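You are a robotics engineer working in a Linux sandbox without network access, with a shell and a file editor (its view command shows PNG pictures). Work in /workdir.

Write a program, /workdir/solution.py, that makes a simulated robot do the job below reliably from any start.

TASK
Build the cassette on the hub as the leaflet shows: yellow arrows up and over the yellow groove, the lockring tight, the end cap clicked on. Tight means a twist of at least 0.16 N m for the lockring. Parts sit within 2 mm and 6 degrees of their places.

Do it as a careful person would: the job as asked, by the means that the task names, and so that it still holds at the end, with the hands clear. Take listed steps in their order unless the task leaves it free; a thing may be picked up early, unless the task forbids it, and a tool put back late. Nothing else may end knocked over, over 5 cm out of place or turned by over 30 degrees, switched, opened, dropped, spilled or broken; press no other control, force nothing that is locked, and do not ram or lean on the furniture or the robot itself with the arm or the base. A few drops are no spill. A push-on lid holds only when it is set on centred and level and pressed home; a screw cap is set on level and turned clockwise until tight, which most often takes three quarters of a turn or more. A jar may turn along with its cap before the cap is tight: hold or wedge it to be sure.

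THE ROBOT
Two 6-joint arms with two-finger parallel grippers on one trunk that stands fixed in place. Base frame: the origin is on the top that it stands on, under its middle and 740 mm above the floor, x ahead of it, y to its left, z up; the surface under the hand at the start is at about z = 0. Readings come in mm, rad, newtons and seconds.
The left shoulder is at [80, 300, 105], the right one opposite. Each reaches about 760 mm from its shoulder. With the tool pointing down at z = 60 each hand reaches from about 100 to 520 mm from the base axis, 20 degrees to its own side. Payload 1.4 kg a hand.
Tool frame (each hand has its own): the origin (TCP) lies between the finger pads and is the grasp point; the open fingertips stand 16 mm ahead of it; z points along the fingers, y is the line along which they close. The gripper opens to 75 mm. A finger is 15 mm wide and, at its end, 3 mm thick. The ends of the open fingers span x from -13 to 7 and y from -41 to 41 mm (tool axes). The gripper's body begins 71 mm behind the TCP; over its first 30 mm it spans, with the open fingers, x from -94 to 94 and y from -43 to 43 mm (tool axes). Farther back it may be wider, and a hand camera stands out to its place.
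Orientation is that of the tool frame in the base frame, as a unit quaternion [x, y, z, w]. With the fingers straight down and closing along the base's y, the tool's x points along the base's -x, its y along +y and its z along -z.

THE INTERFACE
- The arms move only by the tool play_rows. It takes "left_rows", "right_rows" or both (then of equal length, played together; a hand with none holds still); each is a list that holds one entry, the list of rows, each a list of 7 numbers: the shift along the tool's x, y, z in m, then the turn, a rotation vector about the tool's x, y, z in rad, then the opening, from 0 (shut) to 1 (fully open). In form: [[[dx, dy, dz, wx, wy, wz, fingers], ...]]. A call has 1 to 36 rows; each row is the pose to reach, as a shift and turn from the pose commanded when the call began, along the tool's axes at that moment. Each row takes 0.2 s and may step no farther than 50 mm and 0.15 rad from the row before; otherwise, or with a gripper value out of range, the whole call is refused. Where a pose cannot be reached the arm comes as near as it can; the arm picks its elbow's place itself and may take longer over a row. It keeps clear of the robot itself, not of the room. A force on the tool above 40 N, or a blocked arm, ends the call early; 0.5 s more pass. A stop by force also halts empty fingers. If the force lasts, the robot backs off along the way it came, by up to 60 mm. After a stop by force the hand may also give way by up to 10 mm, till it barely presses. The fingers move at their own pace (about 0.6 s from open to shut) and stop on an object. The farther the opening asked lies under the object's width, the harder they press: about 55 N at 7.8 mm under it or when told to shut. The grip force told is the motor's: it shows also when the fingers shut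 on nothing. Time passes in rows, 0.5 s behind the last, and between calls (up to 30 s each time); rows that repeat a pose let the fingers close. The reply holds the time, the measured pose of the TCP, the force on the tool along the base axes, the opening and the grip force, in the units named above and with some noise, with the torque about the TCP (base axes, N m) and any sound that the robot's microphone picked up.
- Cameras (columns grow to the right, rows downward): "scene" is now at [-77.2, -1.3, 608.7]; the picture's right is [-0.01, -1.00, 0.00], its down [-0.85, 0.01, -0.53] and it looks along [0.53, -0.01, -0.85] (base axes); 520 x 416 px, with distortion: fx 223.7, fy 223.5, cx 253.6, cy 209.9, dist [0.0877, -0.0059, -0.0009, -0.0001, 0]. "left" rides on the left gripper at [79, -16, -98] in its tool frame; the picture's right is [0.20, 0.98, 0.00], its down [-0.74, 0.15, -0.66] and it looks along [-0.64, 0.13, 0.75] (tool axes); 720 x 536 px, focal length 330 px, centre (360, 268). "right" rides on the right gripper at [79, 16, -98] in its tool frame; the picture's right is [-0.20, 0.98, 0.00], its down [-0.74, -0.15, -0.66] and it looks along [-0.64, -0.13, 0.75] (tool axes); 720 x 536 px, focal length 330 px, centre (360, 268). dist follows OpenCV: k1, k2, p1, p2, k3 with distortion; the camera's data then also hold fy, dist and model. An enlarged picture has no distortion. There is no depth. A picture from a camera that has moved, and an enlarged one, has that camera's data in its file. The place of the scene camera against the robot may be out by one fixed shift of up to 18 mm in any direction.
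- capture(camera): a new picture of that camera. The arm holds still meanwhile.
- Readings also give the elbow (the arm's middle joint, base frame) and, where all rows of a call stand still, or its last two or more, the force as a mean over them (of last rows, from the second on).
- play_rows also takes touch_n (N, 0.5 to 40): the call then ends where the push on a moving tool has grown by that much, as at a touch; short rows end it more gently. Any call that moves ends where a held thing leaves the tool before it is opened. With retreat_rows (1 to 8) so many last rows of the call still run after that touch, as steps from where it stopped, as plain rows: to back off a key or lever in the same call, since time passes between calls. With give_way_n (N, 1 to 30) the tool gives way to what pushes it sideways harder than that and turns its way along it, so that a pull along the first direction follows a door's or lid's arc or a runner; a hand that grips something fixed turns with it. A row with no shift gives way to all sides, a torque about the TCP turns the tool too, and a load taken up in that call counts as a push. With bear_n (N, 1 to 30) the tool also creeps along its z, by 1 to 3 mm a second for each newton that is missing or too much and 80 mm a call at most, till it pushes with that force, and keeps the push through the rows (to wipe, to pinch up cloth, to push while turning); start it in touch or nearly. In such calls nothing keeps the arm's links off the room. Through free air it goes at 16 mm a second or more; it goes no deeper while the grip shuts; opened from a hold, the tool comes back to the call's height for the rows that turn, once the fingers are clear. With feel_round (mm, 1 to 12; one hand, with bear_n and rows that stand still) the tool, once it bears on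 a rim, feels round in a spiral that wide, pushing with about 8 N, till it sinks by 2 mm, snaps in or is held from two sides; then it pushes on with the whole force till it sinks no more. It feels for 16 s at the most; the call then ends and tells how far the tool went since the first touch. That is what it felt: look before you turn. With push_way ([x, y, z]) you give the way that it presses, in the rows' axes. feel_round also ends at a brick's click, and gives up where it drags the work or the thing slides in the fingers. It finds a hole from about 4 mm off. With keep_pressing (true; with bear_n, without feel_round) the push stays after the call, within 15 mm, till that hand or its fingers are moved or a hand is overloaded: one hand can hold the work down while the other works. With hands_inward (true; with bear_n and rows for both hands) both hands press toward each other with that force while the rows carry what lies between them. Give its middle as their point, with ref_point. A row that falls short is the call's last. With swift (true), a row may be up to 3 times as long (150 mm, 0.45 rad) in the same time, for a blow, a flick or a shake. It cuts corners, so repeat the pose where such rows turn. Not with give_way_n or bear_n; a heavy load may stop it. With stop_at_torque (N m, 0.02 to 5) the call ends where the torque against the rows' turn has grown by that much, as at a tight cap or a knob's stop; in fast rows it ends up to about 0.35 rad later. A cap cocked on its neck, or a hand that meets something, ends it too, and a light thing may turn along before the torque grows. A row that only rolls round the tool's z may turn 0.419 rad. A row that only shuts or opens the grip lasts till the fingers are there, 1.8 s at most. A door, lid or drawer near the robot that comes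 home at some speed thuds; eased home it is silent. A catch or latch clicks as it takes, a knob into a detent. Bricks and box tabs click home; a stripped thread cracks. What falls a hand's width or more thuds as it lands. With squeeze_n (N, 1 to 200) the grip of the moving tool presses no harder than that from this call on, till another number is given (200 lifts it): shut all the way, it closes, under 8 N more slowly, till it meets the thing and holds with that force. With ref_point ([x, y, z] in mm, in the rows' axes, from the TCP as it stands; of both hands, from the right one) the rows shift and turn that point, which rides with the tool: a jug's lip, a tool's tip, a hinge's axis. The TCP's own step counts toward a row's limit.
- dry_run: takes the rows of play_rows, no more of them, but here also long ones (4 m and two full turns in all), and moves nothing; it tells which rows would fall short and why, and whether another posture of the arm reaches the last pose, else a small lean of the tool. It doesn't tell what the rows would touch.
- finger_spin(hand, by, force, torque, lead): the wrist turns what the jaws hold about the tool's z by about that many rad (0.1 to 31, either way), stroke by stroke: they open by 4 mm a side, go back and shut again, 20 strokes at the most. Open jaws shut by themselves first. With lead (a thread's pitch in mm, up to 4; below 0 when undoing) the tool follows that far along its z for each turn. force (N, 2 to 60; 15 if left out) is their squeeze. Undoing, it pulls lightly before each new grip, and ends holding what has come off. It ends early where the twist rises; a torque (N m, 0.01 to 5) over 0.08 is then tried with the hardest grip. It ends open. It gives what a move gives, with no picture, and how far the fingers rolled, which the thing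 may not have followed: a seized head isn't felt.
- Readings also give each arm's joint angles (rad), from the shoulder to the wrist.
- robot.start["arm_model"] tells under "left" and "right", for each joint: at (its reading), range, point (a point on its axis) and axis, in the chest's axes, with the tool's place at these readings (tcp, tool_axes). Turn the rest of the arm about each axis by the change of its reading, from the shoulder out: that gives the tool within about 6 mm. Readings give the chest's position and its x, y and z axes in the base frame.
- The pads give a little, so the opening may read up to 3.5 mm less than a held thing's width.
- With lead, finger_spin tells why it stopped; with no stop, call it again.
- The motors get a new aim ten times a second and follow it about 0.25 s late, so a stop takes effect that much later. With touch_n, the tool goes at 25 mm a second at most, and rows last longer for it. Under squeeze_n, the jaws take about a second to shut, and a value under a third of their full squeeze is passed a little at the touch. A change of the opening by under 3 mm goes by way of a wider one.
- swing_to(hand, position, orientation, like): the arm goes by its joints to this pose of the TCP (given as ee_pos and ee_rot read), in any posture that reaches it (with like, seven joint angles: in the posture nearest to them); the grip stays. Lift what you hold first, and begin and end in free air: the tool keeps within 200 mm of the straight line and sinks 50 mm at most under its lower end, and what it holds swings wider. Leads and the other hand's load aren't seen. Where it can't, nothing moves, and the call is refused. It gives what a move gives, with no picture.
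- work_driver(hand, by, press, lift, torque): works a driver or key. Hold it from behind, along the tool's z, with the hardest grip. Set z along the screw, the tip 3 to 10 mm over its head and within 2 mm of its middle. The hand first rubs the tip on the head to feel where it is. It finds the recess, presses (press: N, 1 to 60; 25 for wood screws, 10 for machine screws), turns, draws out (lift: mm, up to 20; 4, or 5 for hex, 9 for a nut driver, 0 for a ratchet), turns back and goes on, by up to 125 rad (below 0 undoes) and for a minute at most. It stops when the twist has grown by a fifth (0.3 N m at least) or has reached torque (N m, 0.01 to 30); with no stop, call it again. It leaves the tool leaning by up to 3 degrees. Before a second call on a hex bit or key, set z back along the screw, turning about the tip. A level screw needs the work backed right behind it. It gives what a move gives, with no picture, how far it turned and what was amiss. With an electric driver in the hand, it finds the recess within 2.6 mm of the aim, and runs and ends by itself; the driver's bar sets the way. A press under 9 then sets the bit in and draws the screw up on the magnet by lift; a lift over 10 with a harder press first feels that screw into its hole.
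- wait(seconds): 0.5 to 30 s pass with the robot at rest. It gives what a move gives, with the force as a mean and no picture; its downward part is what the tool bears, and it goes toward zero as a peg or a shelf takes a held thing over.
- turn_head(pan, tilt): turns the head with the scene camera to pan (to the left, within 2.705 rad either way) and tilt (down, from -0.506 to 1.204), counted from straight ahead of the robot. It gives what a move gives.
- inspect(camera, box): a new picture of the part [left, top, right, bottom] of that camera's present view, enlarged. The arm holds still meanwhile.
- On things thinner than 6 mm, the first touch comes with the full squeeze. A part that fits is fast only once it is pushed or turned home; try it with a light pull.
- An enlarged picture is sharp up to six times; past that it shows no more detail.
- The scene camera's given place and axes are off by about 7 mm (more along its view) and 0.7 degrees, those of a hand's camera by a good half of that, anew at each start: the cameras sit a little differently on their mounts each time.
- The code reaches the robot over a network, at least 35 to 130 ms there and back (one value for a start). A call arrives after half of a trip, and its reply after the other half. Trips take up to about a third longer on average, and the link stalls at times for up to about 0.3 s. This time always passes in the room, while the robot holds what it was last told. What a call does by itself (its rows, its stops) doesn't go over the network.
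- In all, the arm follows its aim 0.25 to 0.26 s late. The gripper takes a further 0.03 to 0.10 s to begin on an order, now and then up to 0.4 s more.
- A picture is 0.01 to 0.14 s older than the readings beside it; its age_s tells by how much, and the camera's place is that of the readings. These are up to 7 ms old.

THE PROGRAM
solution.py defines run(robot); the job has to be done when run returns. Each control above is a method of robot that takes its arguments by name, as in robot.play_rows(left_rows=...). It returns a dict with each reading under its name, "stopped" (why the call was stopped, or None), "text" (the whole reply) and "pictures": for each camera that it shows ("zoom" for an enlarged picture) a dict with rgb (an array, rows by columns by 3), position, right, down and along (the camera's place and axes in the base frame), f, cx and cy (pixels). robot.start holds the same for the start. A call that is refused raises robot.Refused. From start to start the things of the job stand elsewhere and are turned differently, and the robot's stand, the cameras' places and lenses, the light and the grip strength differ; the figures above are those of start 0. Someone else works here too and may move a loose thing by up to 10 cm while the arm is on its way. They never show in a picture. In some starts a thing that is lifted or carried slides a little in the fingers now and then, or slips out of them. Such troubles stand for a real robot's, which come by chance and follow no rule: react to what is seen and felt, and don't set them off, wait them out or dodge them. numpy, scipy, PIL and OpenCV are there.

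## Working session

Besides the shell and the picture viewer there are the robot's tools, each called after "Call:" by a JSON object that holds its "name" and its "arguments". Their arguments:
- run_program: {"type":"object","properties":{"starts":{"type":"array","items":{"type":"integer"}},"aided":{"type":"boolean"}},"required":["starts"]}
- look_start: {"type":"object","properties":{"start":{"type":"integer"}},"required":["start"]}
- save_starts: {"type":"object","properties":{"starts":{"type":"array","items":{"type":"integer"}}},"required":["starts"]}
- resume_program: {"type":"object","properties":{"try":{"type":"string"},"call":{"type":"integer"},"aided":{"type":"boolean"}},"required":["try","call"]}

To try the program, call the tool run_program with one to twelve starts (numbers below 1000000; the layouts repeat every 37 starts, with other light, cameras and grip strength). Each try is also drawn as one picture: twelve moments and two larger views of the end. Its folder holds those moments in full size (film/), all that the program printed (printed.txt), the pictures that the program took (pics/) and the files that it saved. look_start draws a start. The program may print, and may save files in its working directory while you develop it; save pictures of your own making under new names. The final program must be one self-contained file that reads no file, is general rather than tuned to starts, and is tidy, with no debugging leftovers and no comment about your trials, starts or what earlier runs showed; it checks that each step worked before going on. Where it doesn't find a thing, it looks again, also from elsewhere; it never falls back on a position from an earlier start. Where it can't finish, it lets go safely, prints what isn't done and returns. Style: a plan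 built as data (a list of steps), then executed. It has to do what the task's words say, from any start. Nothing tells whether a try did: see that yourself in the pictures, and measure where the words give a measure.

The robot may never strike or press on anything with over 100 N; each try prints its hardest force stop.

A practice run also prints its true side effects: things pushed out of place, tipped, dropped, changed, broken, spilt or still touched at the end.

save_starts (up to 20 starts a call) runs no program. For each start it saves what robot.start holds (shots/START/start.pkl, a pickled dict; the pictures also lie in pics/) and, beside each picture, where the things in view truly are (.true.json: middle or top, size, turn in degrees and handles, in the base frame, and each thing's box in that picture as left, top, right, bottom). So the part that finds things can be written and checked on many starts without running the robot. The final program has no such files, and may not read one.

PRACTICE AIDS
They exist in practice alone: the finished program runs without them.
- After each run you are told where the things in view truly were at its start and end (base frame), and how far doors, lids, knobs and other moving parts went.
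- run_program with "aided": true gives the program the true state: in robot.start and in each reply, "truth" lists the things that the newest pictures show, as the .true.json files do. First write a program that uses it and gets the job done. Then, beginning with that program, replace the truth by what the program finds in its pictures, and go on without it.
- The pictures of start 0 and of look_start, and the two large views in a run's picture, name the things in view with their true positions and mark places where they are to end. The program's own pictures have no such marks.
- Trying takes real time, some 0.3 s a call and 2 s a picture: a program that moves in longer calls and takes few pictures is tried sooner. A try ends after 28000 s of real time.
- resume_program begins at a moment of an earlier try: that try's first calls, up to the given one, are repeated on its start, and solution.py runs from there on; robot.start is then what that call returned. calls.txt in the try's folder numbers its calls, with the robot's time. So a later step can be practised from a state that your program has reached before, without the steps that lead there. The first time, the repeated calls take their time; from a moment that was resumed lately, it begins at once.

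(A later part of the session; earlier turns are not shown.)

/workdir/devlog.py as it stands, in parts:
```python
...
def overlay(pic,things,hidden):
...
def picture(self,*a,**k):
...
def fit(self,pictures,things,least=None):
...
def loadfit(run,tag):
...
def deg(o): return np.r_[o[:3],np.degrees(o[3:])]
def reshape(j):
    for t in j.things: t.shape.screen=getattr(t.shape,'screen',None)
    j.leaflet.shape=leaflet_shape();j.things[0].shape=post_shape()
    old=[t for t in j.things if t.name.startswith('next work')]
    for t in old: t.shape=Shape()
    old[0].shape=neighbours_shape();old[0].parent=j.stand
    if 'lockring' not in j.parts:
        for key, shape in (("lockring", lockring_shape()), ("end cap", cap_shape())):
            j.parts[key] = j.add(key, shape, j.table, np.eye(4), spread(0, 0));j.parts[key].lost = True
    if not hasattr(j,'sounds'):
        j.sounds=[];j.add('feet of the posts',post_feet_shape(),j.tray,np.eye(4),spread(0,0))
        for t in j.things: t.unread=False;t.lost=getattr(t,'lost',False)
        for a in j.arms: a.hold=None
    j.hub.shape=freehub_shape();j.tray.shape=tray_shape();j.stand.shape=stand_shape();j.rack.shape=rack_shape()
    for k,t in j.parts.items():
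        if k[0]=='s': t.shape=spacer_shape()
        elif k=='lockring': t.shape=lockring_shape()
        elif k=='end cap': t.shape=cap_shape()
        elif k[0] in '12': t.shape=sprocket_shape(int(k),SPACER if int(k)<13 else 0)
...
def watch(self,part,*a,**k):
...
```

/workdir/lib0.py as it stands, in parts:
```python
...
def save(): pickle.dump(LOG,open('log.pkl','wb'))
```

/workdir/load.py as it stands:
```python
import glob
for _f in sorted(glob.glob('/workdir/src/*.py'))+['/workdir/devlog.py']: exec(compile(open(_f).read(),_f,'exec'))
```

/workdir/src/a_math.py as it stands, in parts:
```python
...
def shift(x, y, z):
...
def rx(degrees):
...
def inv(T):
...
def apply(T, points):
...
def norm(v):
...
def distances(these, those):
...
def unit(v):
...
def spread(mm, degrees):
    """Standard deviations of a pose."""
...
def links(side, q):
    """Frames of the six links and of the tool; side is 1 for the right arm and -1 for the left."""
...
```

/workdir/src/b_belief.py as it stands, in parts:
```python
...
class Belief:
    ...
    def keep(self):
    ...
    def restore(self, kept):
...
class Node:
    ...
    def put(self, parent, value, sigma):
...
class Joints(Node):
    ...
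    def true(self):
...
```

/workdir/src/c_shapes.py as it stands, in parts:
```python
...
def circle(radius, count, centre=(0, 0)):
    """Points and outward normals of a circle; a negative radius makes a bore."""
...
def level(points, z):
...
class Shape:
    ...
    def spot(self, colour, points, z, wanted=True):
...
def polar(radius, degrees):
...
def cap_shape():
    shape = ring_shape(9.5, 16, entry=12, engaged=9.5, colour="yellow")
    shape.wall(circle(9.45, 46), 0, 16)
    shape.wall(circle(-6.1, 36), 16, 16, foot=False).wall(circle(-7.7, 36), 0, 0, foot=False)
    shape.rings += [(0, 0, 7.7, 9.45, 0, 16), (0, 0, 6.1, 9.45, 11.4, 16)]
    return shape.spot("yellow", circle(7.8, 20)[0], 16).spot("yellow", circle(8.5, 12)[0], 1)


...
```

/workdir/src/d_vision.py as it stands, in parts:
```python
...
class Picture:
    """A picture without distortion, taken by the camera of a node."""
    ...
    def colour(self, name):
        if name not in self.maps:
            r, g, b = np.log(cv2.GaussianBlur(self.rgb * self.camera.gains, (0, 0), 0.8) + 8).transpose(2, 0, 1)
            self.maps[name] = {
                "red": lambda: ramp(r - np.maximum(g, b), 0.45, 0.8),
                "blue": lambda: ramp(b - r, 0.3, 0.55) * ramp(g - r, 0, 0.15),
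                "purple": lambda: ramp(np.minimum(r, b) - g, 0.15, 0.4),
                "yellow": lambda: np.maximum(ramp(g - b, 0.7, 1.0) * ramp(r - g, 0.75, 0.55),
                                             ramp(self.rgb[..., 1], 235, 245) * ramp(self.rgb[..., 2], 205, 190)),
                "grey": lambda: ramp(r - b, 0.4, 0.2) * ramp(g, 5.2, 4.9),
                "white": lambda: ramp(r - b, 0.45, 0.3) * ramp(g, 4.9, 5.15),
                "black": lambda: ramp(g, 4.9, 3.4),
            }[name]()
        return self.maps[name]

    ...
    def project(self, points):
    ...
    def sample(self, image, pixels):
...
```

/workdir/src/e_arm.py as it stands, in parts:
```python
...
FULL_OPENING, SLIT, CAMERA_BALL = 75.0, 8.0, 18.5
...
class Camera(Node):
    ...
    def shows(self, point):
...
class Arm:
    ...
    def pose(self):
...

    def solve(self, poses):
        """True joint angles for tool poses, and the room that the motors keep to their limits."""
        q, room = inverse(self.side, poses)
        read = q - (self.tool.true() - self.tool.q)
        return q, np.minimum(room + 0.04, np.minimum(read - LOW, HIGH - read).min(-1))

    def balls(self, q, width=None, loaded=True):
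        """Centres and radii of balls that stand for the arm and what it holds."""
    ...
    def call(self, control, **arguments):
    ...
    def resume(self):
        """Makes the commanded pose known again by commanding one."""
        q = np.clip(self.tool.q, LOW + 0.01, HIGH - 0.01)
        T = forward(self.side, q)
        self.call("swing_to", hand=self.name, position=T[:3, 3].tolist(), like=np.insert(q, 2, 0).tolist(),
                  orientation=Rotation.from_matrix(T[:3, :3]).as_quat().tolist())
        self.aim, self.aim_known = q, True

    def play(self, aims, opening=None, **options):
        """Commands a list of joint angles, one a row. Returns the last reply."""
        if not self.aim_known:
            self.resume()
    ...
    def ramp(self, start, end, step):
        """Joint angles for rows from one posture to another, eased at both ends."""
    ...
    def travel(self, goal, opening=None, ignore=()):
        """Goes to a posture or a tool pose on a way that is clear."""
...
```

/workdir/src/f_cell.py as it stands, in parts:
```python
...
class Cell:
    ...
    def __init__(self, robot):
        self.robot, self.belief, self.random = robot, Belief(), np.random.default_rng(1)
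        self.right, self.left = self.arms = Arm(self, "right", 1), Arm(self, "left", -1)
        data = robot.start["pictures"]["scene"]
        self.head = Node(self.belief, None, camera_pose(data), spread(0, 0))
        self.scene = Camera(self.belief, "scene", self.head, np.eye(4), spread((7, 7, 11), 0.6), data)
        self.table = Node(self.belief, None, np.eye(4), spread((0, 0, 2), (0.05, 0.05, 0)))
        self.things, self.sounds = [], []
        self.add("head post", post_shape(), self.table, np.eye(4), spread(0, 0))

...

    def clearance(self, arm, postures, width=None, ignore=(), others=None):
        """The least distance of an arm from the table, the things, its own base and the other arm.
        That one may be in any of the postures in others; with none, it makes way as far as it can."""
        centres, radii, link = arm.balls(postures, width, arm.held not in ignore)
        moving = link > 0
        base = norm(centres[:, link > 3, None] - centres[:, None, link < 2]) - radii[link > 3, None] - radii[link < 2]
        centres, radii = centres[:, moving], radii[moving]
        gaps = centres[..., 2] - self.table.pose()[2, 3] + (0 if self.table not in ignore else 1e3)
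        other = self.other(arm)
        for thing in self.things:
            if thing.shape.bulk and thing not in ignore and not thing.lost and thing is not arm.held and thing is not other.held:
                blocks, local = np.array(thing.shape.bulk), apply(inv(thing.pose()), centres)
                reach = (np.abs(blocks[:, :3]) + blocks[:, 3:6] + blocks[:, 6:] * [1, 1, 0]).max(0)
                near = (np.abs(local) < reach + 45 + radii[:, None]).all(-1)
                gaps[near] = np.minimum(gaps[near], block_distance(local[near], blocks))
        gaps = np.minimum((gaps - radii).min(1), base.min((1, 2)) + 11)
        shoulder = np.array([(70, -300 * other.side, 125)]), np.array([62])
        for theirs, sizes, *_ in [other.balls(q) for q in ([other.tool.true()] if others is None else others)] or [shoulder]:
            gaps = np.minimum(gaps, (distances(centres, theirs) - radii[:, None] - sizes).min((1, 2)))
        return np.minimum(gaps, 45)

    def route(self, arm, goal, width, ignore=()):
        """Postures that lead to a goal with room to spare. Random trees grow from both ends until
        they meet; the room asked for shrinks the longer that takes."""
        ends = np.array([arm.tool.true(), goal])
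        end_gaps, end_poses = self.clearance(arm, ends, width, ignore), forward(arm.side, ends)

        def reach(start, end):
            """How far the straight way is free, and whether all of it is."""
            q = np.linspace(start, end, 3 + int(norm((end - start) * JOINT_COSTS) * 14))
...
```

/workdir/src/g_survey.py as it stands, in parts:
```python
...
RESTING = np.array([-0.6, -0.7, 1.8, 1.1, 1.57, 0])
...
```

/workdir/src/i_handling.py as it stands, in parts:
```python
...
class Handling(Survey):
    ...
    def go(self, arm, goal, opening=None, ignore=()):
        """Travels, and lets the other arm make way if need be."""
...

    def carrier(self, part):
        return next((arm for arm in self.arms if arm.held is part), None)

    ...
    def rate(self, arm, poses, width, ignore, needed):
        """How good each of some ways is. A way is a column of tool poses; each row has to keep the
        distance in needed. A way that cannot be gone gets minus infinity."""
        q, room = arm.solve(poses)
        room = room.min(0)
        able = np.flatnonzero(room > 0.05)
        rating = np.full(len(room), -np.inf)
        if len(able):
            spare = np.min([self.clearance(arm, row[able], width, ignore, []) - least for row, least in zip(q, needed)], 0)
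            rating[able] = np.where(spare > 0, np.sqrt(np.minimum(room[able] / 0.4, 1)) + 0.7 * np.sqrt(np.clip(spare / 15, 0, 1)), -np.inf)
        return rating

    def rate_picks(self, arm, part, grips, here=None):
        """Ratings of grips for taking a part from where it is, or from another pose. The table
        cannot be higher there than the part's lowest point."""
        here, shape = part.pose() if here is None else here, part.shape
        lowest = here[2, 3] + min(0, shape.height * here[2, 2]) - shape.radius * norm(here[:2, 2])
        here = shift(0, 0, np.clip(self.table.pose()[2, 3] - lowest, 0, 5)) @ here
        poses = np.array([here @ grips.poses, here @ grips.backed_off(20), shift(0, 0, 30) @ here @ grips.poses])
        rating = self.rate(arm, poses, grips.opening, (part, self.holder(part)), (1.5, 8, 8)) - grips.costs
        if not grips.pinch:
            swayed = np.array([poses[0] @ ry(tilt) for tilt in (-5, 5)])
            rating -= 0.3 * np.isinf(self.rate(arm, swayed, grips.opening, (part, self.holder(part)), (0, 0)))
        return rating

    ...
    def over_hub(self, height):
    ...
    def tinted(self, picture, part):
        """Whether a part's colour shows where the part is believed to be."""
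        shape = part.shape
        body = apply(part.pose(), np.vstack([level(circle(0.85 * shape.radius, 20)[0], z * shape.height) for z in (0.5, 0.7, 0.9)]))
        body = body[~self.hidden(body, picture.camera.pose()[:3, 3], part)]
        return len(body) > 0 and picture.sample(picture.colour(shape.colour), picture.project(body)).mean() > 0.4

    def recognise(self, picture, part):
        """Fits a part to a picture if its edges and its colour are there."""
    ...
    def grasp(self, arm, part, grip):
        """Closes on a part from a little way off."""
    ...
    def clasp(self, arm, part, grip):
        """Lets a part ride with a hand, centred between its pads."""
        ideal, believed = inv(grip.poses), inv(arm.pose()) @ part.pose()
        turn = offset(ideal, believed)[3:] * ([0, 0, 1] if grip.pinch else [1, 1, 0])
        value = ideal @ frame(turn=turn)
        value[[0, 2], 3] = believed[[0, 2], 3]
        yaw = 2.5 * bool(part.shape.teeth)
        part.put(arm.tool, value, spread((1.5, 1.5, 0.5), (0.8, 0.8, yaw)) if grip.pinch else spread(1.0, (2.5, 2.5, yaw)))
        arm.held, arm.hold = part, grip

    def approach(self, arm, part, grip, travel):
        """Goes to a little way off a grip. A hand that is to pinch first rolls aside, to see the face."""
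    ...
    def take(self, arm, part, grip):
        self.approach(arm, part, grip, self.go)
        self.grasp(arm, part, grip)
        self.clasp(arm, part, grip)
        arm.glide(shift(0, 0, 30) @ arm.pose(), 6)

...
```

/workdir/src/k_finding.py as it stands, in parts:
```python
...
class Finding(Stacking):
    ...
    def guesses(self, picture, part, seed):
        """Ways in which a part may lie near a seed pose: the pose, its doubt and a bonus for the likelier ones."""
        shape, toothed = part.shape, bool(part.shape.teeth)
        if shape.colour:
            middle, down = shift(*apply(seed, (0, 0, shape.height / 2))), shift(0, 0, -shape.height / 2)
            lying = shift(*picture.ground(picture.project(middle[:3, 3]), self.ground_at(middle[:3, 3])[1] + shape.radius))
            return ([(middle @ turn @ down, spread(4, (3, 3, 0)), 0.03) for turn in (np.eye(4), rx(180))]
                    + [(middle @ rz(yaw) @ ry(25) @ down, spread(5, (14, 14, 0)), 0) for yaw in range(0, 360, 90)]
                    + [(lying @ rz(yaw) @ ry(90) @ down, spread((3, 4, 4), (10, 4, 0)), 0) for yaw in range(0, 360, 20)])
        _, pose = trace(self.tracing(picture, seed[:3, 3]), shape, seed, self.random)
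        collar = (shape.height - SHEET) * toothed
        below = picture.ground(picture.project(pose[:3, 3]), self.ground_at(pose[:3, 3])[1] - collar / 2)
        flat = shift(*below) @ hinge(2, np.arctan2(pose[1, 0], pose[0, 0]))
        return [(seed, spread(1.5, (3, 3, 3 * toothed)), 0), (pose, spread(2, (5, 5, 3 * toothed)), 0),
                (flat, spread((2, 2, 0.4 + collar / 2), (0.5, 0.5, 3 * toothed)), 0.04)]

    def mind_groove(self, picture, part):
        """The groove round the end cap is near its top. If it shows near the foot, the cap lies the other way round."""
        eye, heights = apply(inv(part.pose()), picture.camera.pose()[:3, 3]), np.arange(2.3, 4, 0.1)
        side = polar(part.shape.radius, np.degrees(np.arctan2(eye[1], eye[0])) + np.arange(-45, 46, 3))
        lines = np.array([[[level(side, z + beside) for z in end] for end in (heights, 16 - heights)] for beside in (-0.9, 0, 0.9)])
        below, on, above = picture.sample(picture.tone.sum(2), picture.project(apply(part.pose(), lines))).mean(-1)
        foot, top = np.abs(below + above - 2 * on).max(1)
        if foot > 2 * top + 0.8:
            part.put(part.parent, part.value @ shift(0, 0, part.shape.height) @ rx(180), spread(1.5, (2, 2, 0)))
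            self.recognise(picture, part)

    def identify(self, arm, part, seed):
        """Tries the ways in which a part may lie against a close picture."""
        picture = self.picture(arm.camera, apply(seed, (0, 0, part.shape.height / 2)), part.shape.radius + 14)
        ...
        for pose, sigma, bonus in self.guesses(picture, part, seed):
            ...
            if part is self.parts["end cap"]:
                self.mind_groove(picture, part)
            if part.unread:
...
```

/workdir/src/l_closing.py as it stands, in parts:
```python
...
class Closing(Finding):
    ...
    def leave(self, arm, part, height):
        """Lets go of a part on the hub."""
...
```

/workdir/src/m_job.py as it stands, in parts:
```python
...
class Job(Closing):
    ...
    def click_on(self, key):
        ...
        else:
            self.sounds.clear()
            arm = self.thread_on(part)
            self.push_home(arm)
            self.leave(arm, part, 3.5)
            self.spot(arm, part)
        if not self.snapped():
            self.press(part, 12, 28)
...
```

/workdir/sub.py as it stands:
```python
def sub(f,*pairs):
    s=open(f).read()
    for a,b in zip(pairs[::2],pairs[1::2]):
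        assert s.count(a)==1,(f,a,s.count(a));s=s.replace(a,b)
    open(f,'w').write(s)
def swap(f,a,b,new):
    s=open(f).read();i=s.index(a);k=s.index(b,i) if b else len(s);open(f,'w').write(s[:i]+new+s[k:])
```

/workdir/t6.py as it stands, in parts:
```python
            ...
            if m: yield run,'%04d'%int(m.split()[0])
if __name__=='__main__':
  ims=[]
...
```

```bash
cd /workdir; cat > /tmp/e.py <<'E'
exec(open('sub.py').read())
sub('src/d_vision.py','''                "yellow": lambda: np.maximum(ramp(g - b, 0.7, 1.0) * ramp(r - g, 0.75, 0.55),
                                             ramp(self.rgb[..., 1], 235, 245) * ramp(self.rgb[..., 2], 205, 190)),
''','''                "yellow": lambda: ramp(g - b, 0.7, 1.0) * ramp(r - g, 0.75, 0.55),
                "gold": lambda: np.maximum(self.colour("yellow"), self.colour("glare")),
                "glare": lambda: ramp(self.rgb[..., :2].min(2) * 1.0, 235, 245) * ramp(self.rgb[..., 2] * 1.0, 215, 195),
''')
sub('src/c_shapes.py','colour="yellow")','colour="gold")','''shape.spot("yellow", circle(7.8, 20)[0], 16).spot("yellow", circle(8.5, 12)[0], 1)''','''shape.spot("gold", circle(7.8, 20)[0], 16).spot("gold", circle(8.5, 12)[0], 1)''')
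sub('src/i_handling.py','.mean() > 0.4\n\n    def recognise','.mean() > 0.3\n\n    def recognise')
swap('src/k_finding.py','    def mind_groove','    def identify','''    def mind_ends(self, picture, part):
        """Turns the end cap round if its ends were mistaken. Its top has a groove round it and the narrower bore."""
        def tones(lines):
            return picture.sample(picture.tone.sum(2), picture.project(apply(part.pose(), np.array(lines))))

        eye = unit(apply(inv(part.pose()), picture.camera.pose()[:3, 3]) - (0, 0, 8))
        if abs(eye[2]) > 0.55:
            rings = tones([level(circle(radius, 36)[0], 16 * (eye[2] > 0)) for radius in (5.5, 6.8, 8.5)])
            right, wrong = np.median(np.abs(np.diff(rings, axis=0)), 1)[::1 if eye[2] > 0 else -1]
        else:
            side, heights = polar(part.shape.radius, np.degrees(np.arctan2(eye[1], eye[0])) + np.arange(-45, 46, 3)), np.arange(2.3, 4, 0.1)
            below, on, above = tones([[[level(side, z + beside) for z in end] for end in (16 - heights, heights)]
                                      for beside in (-0.9, 0, 0.9)]).mean(-1)
            right, wrong = np.abs(below + above - 2 * on).max(1)
        if wrong > 2 * right + 0.8:
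            part.put(part.parent, part.value @ shift(0, 0, part.shape.height) @ rx(180), spread(1.5, (2, 2, 0)))
            self.recognise(picture, part)

''')
sub('src/k_finding.py','self.mind_groove(','self.mind_ends(','spread(4, (3, 3, 0)), 0.03)','spread(4, (1.3, 1.3, 0)), 0.03)')
# the robot's own check
sub('src/e_arm.py','''        self.call("swing_to", hand=self.name, position=T[:3, 3].tolist(), like=np.insert(q, 2, 0).tolist(),
                  orientation=Rotation.from_matrix(T[:3, :3]).as_quat().tolist())
        self.aim, self.aim_known = q, True
''','''        try:
            self.call("swing_to", hand=self.name, position=T[:3, 3].tolist(), like=np.insert(q, 2, 0).tolist(),
                      orientation=Rotation.from_matrix(T[:3, :3]).as_quat().tolist())
        except self.cell.robot.Refused:
            return
        self.aim, self.aim_known = q, True
''','''        """Makes the commanded pose known again by commanding one."""''','''        """Makes the commanded pose known again by commanding one. In close quarters the robot may refuse."""''',
'''        read = q - (self.tool.true() - self.tool.q)
''','''        read = q - self.misreading()
''','''    def solve(self, poses):
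''','''    def misreading(self):
        return self.tool.true() - self.tool.q

    def cramp(self, q):
        """By how many mm the camera comes nearer to the shoulder than the robot likes."""
        frames = links(self.side, q - self.misreading())
        return (84 - norm((frames[..., 6, :, :] @ self.camera.value - frames[..., 1, :, :])[..., :3, 3])).clip(0)

    def solve(self, poses):
''')
swap('src/f_cell.py','    def clearance','        centres, radii, link = arm.balls(postures, width, arm.held not','''    def apart(self, arm, postures, width=None, loaded=True, others=None):
        """The least distance from the other arm, which may be in any of the postures in others. It is
        also taken as the robot takes it: by the readings, with more room between cameras and links."""
        other, gaps = self.other(arm), np.full(len(postures), 75.0)
        for read in (False, True):
            centres, radii, _ = arm.balls(postures - read * arm.misreading(), width, loaded and not read)
            for q in [other.tool.true()] if others is None else others:
                theirs, sizes, _ = other.balls(q - read * other.misreading(), loaded=not read)
                wary = np.outer(radii == CAMERA_BALL, sizes > 30) | np.outer(radii > 30, sizes == CAMERA_BALL)
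                gaps = np.minimum(gaps, (distances(centres, theirs) - (radii[:, None] + sizes + 10 * read * wary)).min((1, 2)))
            if gaps.min() == 75:
                break
        return gaps

    def clearance(self, arm, postures, width=None, ignore=(), others=None):
        """The least distance of an arm from the table, the things, its own base and the other arm.
        With an empty list of others, that one is taken to make way as far as it can."""
''')
swap('src/f_cell.py','        gaps = np.minimum((gaps - radii).min(1), base','    def route','''        gaps = np.minimum(gaps, norm(centres - (70, -300 * other.side, 125)) - 62) - radii
        gaps = np.minimum(gaps.min(1), base.min((1, 2)) + 11)
        if others is None or len(others):
            gaps = np.minimum(gaps, self.apart(arm, postures, width, arm.held not in ignore, others))
        return np.minimum(gaps, 45)

''')
swap('src/i_handling.py','    def go(','    def carrier','''    def go(self, arm, goal, opening=None, ignore=(), room=40):
        """Travels. The other arm makes way if it blocks, or leaves less than some mm of room at the goal."""
        q = goal if goal.ndim == 1 else arm.solve(goal)[0]
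        try:
            if self.apart(arm, q[None], opening)[0] > room:
                return arm.travel(q, opening, ignore)
        except Missing:
            raise
        except Trouble:
            pass
        self.other(arm).travel(RESTING)
        arm.travel(q, opening, ignore)

''')
sub('src/i_handling.py','''0.7 * np.sqrt(np.clip(spare / 15, 0, 1)), -np.inf)
        return rating
''','''0.7 * np.sqrt(np.clip(spare / 15, 0, 1)), -np.inf)
        return rating - 0.03 * arm.cramp(q).max(0)
''','''        cannot be higher there than the part's lowest point."""''','''        cannot be higher there than the part's lowest point. Grips like those tried in vain count less."""''',
'''        if not grips.pinch:
            swayed''','''        for tried in self.tried:
            rating -= 0.25 * (norm((poses[0] @ arm.camera.value - tried)[:, :3, 3]) < 35)
        if not grips.pinch:
            swayed''',
'''        self.approach(arm, part, grip, self.go)
        self.grasp(arm, part, grip)
''','''        self.tried.append(part.pose() @ grip.poses @ arm.camera.value)
        self.approach(arm, part, grip, self.go)
        self.grasp(arm, part, grip)
        self.tried.clear()
''','''        arm.held, arm.hold = part, grip
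''','''        arm.held, arm.hold = part, grip
        self.sounds.clear()
''')
sub('src/f_cell.py','self.things, self.sounds = [], []','self.things, self.sounds, self.tried = [], [], []')
sub('src/m_job.py','            self.sounds.clear()\n','','''            self.leave(arm, part, 3.5)
            self.spot(arm, part)
''','''            self.leave(arm, part, 3.5)
            self.watch(part)
''')
sub('devlog.py',"def reshape(j):\n","def reshape(j):\n    j.tried=[]\n")
E
python /tmp/e.py; grep -n "self.go(\|self.go)" src/*.py
```

```text
src/i_handling.py:240:            self.go(arm, self.viewpoint(arm, middle, 270 if attempt == 0 else 200, way), SLIT)
src/i_handling.py:314:        self.approach(arm, part, grip, self.go)
src/i_handling.py:323:        self.go(giver, pose @ inv(part.value))
src/i_handling.py:406:        self.go(arm, shift(0, 0, 30) @ spot @ inv(part.value))
src/j_stacking.py:27:            self.go(watcher, self.viewpoint(watcher, top, 165, way, 15, ways), SLIT)
src/j_stacking.py:52:        self.go(arm, self.over_hub(28) @ inv(part.value))
src/j_stacking.py:163:        self.go(arm, high, gap)
src/k_finding.py:125:            self.go(arm, self.viewpoint(arm, point, 190, way + 0.15 * self.random.normal(size=3)), SLIT)
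src/k_finding.py:150:                    self.go(arm, self.viewpoint(arm, point, 300, self.open_side(point)), SLIT)
src/l_closing.py:31:        self.go(arm, near[ratings[arm].argmax()], grips.opening, self.on_hub())
```

```bash
cd /workdir; cat > /tmp/e.py <<'E'
exec(open('sub.py').read())
sub('src/f_cell.py','''        gaps = np.minimum(gaps, norm(centres - (70, -300 * other.side, 125)) - 62) - radii
        gaps = np.minimum(gaps.min(1), base.min((1, 2)) + 11)
        if others is None or len(others):
            gaps = np.minimum(gaps, self.apart(arm, postures, width, arm.held not in ignore, others))
        return np.minimum(gaps, 45)
''','''        if others is None or len(others):
            apart = self.apart(arm, postures, width, arm.held not in ignore, others)
        else:
            apart = (norm(centres - (70, -300 * other.side, 125)) - radii - 62).min(1)
        return np.min([(gaps - radii).min(1), base.min((1, 2)) + 11, apart], 0).clip(None, 45)
''')
sub('src/i_handling.py','self.go(giver, pose @ inv(part.value))','self.go(giver, pose @ inv(part.value), room=15)')
sub('src/j_stacking.py','way, 15, ways), SLIT)','way, 15, ways), SLIT, room=15)','''        self.go(arm, self.over_hub(28) @ inv(part.value))
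''','''        self.go(arm, self.over_hub(28) @ inv(part.value), room=10)
        if not self.watchers[0].shows(self.hub.pose()[:3, 3]):
            self.watchers[0] = self.scene
''')
E
python /tmp/e.py
(python f1.py 0 5 > /tmp/f1a.txt 2>&1 &) ; timeout 550 python t10.py 029_start43 029_start57 029_start84 029_start49 029_start58 029_start41 027_start47 027_start51 027_start67 019_start14 019_start30 019_start10; cat /tmp/f1a.txt
```

```text
Traceback (most recent call last):
  File "/workdir/t10.py", line 12, in <module>
    def mg(pic,pt,m=j.mind_groove):
                    ^^^^^^^^^^^^^
AttributeError: 'Job' object has no attribute 'mind_groove'
```

```bash
cd /workdir; sed -i 's/mind_groove/mind_ends/g' t10.py; timeout 560 python t10.py 029_start43 029_start57 029_start84 029_start49 029_start58 029_start41 027_start47 027_start51 027_start67 019_start14 019_start30 019_start10; cat /tmp/f1a.txt
```

```text
cos 0.98  029_start43 0058 up0.55 dn0.42 best0.55 (array([ 320.8, -789.4,    1. ]), array([ 0.02, -0.  ,  1.  ]))
cos 0.80 FLIP 029_start43 1136 up0.40 dn0.40 best0.42 (array([ 153. , -100.5,   16.6]), array([ 0.01,  0.01, -1.  ]))
cos 0.94  029_start57 0053 up0.61 dn0.42 best0.61 (array([455.5,  49.1,   2. ]), array([-0.01,  0.  ,  1.  ]))
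cos 0.85  029_start57 0734 up0.50 dn0.44 best0.52 (array([415.6, -37.4,   0.1]), array([ 0.  , -0.01,  1.  ]))
cos 1.00  029_start57 0740 up0.39 dn0.47 best0.51 (array([411. , -33.5,  -4.1]), array([ 0.2 , -0.21,  0.96]))
cos 1.00 FLIP 029_start57 0746 up0.41 dn0.47 best0.47 (array([416.1, -37.9,  -2.5]), array([-0.03,  0.03,  1.  ]))
cos 1.00  029_start57 0760 up0.42 dn0.51 best0.61 (array([415.7, -33. ,  -2.4]), array([-0.01, -0.23,  0.97]))
cos 0.93  029_start57 0765 up0.64 dn0.47 best0.64 (array([415.2, -37.1,  -0.4]), array([-0.,  0.,  1.]))
029_start57 0771 up0.41 dn0.55 best0.55 lost
cos 1.00  029_start57 0785 up0.41 dn0.51 best0.59 (array([412.2, -34. ,  -3.3]), array([ 0.17, -0.17,  0.97]))
cos 0.48 FLIP 029_start84 0074 up0.21 dn0.22 best0.78 (array([442.6, 212. ,  10.7]), array([ 1.  , -0.07, -0.03]))
cos 0.98 FLIP 029_start84 0853 up0.49 dn0.59 best0.62 (array([360. , -34.2, 140.9]), array([-0.03,  0.01,  1.  ]))
cos 0.97  029_start84 0856 up0.48 dn0.57 best0.60 (array([360.3, -32.9, 141. ]), array([-0.05, -0.01,  1.  ]))
cos 0.95  029_start49 0054 up0.58 dn0.44 best0.58 (array([ 360.6, -161.2,    1.2]), array([0.01, 0.01, 1.  ]))
cos 0.95  029_start58 0074 up0.61 dn0.42 best0.61 (array([ 343. , -439.4,    0.2]), array([0.01, 0.01, 1.  ]))
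cos 0.92  029_start41 0079 up0.53 dn0.40 best0.53 (array([ 245.7, -232.8,   -0.1]), array([-0.  , -0.01,  1.  ]))
cos 0.00  027_start47 0070 up0.21 dn0.20 best0.65 (array([442.3, 215.1,  11.1]), array([ 1.  , -0.05, -0.01]))
cos 0.32 FLIP 027_start47 0821 up0.15 dn0.16 best0.42 (array([440.3, 214.3,   8.3]), array([ 1.  , -0.06,  0.02]))
cos 0.28  027_start47 0824 up0.15 dn0.16 best0.46 (array([441.6, 213.7,   6.1]), array([ 1.  , -0.05, -0.04]))
cos 0.22 FLIP 027_start47 0827 up0.18 dn0.12 best0.51 (array([441.3, 214. ,   4.4]), array([ 1.  , -0.04, -0.03]))
cos 0.29  027_start47 0830 up0.16 dn0.17 best0.42 (array([441.7, 214.2,   5.8]), array([ 1.  , -0.04, -0.04]))
cos 0.77  027_start51 0074 up0.38 dn0.43 best0.43 (array([254.5,  33.8,  16. ]), array([ 0.01,  0.02, -1.  ]))
cos 0.74  027_start67 0053 up0.23 dn0.25 best0.56 (array([305.6, -32.1,  11.8]), array([-0.99, -0.12, -0.01]))
cos 0.84  019_start14 0051 up0.44 dn0.49 best0.49 (array([253.8,  32. ,  17.2]), array([ 0.01,  0.01, -1.  ]))
cos 0.74  019_start30 0051 up0.18 dn0.21 best0.57 (array([304.8, -32.2,  12.4]), array([-0.99, -0.12,  0.01]))
cos 0.28  019_start10 0051 up0.16 dn0.12 best0.46 (array([444. , 215.3,   9.7]), array([ 1.  , -0.06, -0.02]))
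0 0 ('stand_clear',) sim 770 calls 323 pics 215 real 22
  slow route left 2.2
278 screw_on the lockring is out of reach thread_on/pick_up/stand_up
280 screw_on 'P' object has no attribute 'colour' lies_on_hub/find/examine/candidates/blobs
  File "/workdir/src/k_finding.py", line 57, in candidates
    return self.blobs(picture, part) if part.shape.colour else self.rings(picture, part)
           ~~~~~~~~~~^^^^^^^^^^^^^^^
  File "/workdir/src/k_finding.py", line 22, in blobs
    mask = cv2.morphologyEx((picture.colour(shape.colour) > 0.5).astype(np.uint8), cv2.MORPH_CLOSE, np.ones((3, 3)))
                             ^^^^^^^^^^^^^^
AttributeError: 'P' object has no attribute 'colour'

281 screw_on 'P' object has no attribute 'colour' lies_on_hub/find/examine/candidates/blobs
  File "/workdir/src/k_finding.py", line 57, in candidates
    return self.blobs(picture, part) if part.shape.colour else self.rings(picture, part)
           ~~~~~~~~~~^^^^^^^^^^^^^^^
  File "/workdir/src/k_finding.py", line 22, in blobs
    mask = cv2.morphologyEx((picture.colour(shape.colour) > 0.5).astype(np.uint8), cv2.MORPH_CLOSE, np.ones((3, 3)))
                             ^^^^^^^^^^^^^^
AttributeError: 'P' object has no attribute 'colour'

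283 screw_on 'P' object has no attribute 'colour' lies_on_hub/find/examine/candidates/blobs
  File "/workdir/src/k_finding.py", line 57, in candidates
    return self.blobs(picture, part) if part.shape.colour else self.rings(picture, part)
           ~~~~~~~~~~^^^^^^^^^^^^^^^
  File "/workdir/src/k_finding.py", line 22, in blobs
    mask = cv2.morphologyEx((picture.colour(shape.colour) > 0.5).astype(np.uint8), cv2.MORPH_CLOSE, np.ones((3, 3)))
                             ^^^^^^^^^^^^^^
AttributeError: 'P' object has no attribute 'colour'

284 screw_on 'P' object has no attribute 'colour' lies_on_hub/find/examine/candidates/blobs
  File "/workdir/src/k_finding.py", line 57, in candidates
    return self.blobs(picture, part) if part.shape.colour else self.rings(picture, part)
           ~~~~~~~~~~^^^^^^^^^^^^^^^
  File "/workdir/src/k_finding.py", line 22, in blobs
    mask = cv2.morphologyEx((picture.colour(shape.colour) > 0.5).astype(np.uint8), cv2.MORPH_CLOSE, np.ones((3, 3)))
                             ^^^^^^^^^^^^^^
AttributeError: 'P' object has no attribute 'colour'

GAVE UP ('screw_on', 'lockring')
-100 -350 ('screw_on', 'lockring') sim 697 calls 284 pics 208 real 31
```

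```bash
cd /workdir; cat > t15.py <<'E'
exec(open('t6.py').read().split("if __name__")[0])
ims=[]
for a in sys.argv[1:]:
    run,tag=a.split(':')
    j,pics,th,least=loadfit(run,tag);j.__class__=Job;part=th[0];p=pics[0];reshape(j)
    seed=shift(*apply(part.pose(),(0,0,8))-(0,0,8));kept=j.belief.keep();row=[p.rgb]
    for pose,sigma,b in j.guesses(p,part,seed)[:2]:
        part.put(j.table,inv(j.table.pose())@pose,sigma);ok=j.fit([p],[part]);print(a,j.quality[part],j.tinted(p,part),part.pose()[:3,3],part.pose()[:3,2]);row.append(overlay(p,[part],j.hidden));j.belief.restore(kept)
    ims.append(np.vstack([cv2.resize(np.ascontiguousarray(r[118:418,210:510]),(300,300)) for r in row]))
Image.fromarray(np.hstack(ims)).save('/tmp/v.png')
E
python t15.py 029_start57:0734 029_start57:0740 029_start57:0760 029_start57:0771 029_start84:0853
```

```text
029_start57:0734 0.4984636026047047 True [415.59 -37.43   0.09] [ 0.   -0.01  1.  ]
029_start57:0734 0.4416299993848493 True [415.37 -38.76  14.22] [-0.    0.02 -1.  ]
029_start57:0740 0.39137840299595417 True [415.23 -37.41  -1.14] [-0.01  0.01  1.  ]
029_start57:0740 0.4732564484356285 True [414.68 -37.03  13.14] [ 0.01 -0.01 -1.  ]
029_start57:0760 0.4222149806529282 True [415.39 -37.17  -1.62] [0.01 0.01 1.  ]
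029_start57:0760 0.5092289869297846 True [415.5  -36.6   12.56] [-0.   -0.02 -1.  ]
029_start57:0771 0.41423199062499355 False [415.26 -37.74  -1.98] [-0.01  0.01  1.  ]
029_start57:0771 0.549172176745225 False [414.96 -37.53  12.53] [ 0.01 -0.01 -1.  ]
029_start84:0853 0.48588895769572354 True [359.32 -34.31 143.17] [0.   0.01 1.  ]
029_start84:0853 0.5949216842372523 True [359.68 -33.94 156.64] [ 0.01 -0.01 -1.  ]
```

View /tmp/v.png

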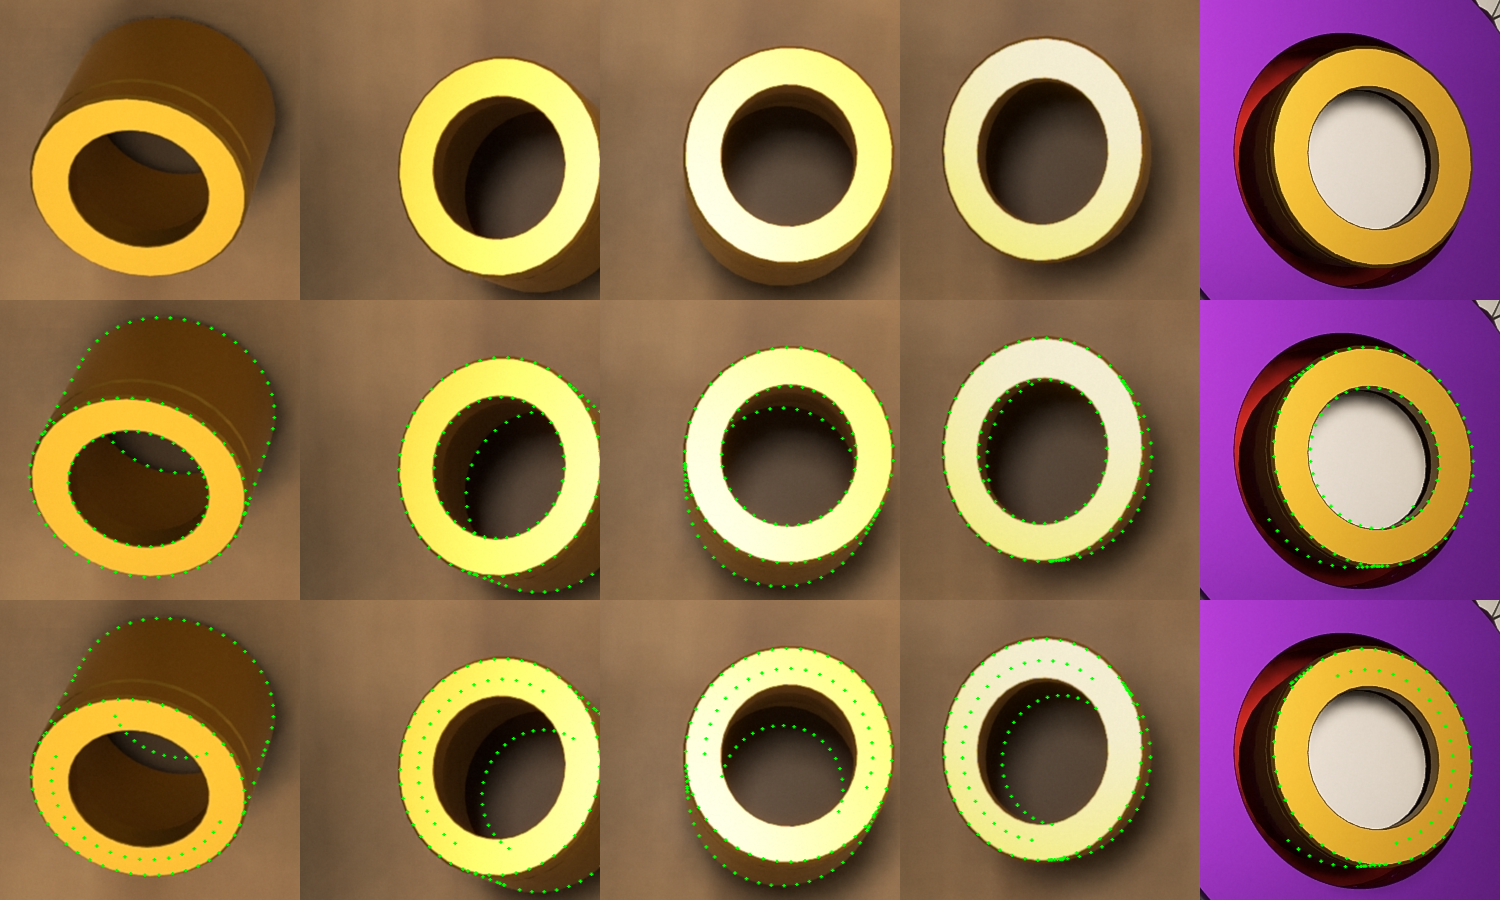

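```bash
cd /workdir; cat > t16.py <<'E'
exec(open('t6.py').read().split("if __name__")[0])
for a in sys.argv[1:]:
    run,tag=a.split(':')
    j,pics,th,least=loadfit(run,tag);j.__class__=Job;part=th[0];p0=pics[0];reshape(j)
    seed=shift(*apply(part.pose(),(0,0,8))-(0,0,8));kept=j.belief.keep();o=a
    for s in (1,0.65,0.5):
        d=dict(p0.data);d['rgb']=cv2.resize(p0.rgb,None,fx=s,fy=s,interpolation=cv2.INTER_AREA);d['f']*=s;d['cx']*=s;d['cy']*=s;p=Picture(d,p0.camera);o+=' |'
        for k,(pose,sigma,b) in enumerate(j.guesses(p,part,seed)[:6]):
            part.put(j.table,inv(j.table.pose())@pose,sigma);ok=j.fit([p],[part]);o+=' %.2f'%j.quality[part]
            if s==1 and k==0: v=p.sample(p.rgb,p.project(apply(part.pose(),level(circle(7.8,6)[0],16))))
            j.belief.restore(kept)
    print(o,v.tolist(),p.camera.gains)
E
python t16.py 029_start57:0734 029_start57:0740 029_start57:0760 029_start57:0771 029_start57:0785 029_start84:0853 029_start43:0058 029_start43:1136 027_start51:0074 019_start14:0051
```

```text
029_start57:0734 | 0.50 0.44 0.45 0.32 0.41 0.52 | 0.59 0.51 0.58 0.39 0.52 0.57 | 0.68 0.54 0.66 0.29 0.62 0.66 [[255, 198, 55], [255, 202, 59], [254, 197, 54], [255, 196, 56], [253, 193, 54], [255, 192, 54]] [1.11 1.16 1.11]
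029_start57:0740 | 0.39 0.47 0.50 0.34 0.39 0.51 | 0.58 0.51 0.59 0.41 0.49 0.62 | 0.65 0.54 0.65 0.44 0.55 0.68 [[255, 255, 154], [255, 249, 107], [255, 236, 87], [255, 239, 94], [255, 255, 129], [255, 254, 166]] [1.11 1.16 1.11]
029_start57:0760 | 0.42 0.51 0.43 0.44 0.53 0.61 | 0.59 0.56 0.63 0.45 0.64 0.63 | 0.68 0.56 0.72 0.52 0.73 0.72 [[255, 255, 141], [253, 254, 155], [254, 254, 204], [254, 254, 227], [254, 254, 208], [255, 255, 163]] [1.11 1.16 1.11]
029_start57:0771 | 0.41 0.55 0.46 0.41 0.39 0.46 | 0.59 0.55 0.63 0.49 0.50 0.64 | 0.68 0.54 0.74 0.69 0.67 0.73 [[246, 239, 208], [245, 238, 210], [245, 238, 186], [243, 236, 151], [244, 236, 150], [243, 235, 173]] [1.11 1.16 1.11]
029_start57:0785 | 0.41 0.51 0.59 0.35 0.37 0.58 | 0.58 0.55 0.65 0.42 0.47 0.63 | 0.67 0.56 0.72 0.47 0.55 0.70 [[255, 255, 195], [255, 254, 163], [255, 255, 163], [255, 255, 193], [255, 255, 227], [255, 255, 228]] [1.11 1.16 1.11]
029_start84:0853 | 0.49 0.59 0.48 0.52 0.62 0.55 | 0.57 0.58 0.47 0.54 0.66 0.65 | 0.66 0.60 0.54 0.63 0.72 0.71 [[206, 151, 41], [228, 173, 49], [247, 195, 60], [245, 193, 56], [220, 165, 44], [203, 148, 39]] [1.17 1.21 1.15]
029_start43:0058 | 0.55 0.42 0.40 0.40 0.43 0.45 | 0.59 0.39 0.47 0.57 0.61 0.63 | 0.57 0.38 0.58 0.65 0.68 0.70 [[216, 164, 44], [234, 180, 52], [240, 187, 53], [224, 169, 46], [214, 159, 45], [209, 154, 40]] [1.   0.99 0.95]
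029_start43:1136 | 0.40 0.40 0.23 0.23 0.26 0.24 | 0.45 0.43 0.40 0.25 0.31 0.29 | 0.50 0.49 0.39 0.29 0.50 0.31 [[228, 168, 46], [123, 83, 19], [127, 92, 31], [122, 88, 27], [81, 54, 9], [128, 92, 23]] [1.   0.99 0.95]
027_start51:0074 | 0.38 0.43 0.35 0.21 0.36 0.22 | 0.44 0.48 0.41 0.30 0.44 0.30 | 0.48 0.54 0.44 0.33 0.47 0.24 [[138, 100, 28], [82, 57, 10], [111, 81, 22], [102, 76, 26], [62, 44, 8], [92, 68, 17]] [1.17 1.15 1.09]
019_start14:0051 | 0.44 0.49 0.34 0.22 0.18 0.21 | 0.47 0.55 0.37 0.28 0.18 0.37 | 0.52 0.62 0.43 0.32 0.22 0.42 [[150, 102, 23], [86, 58, 11], [152, 110, 43], [142, 103, 38], [89, 60, 9], [155, 107, 25]] [0.99 0.98 0.99]
```

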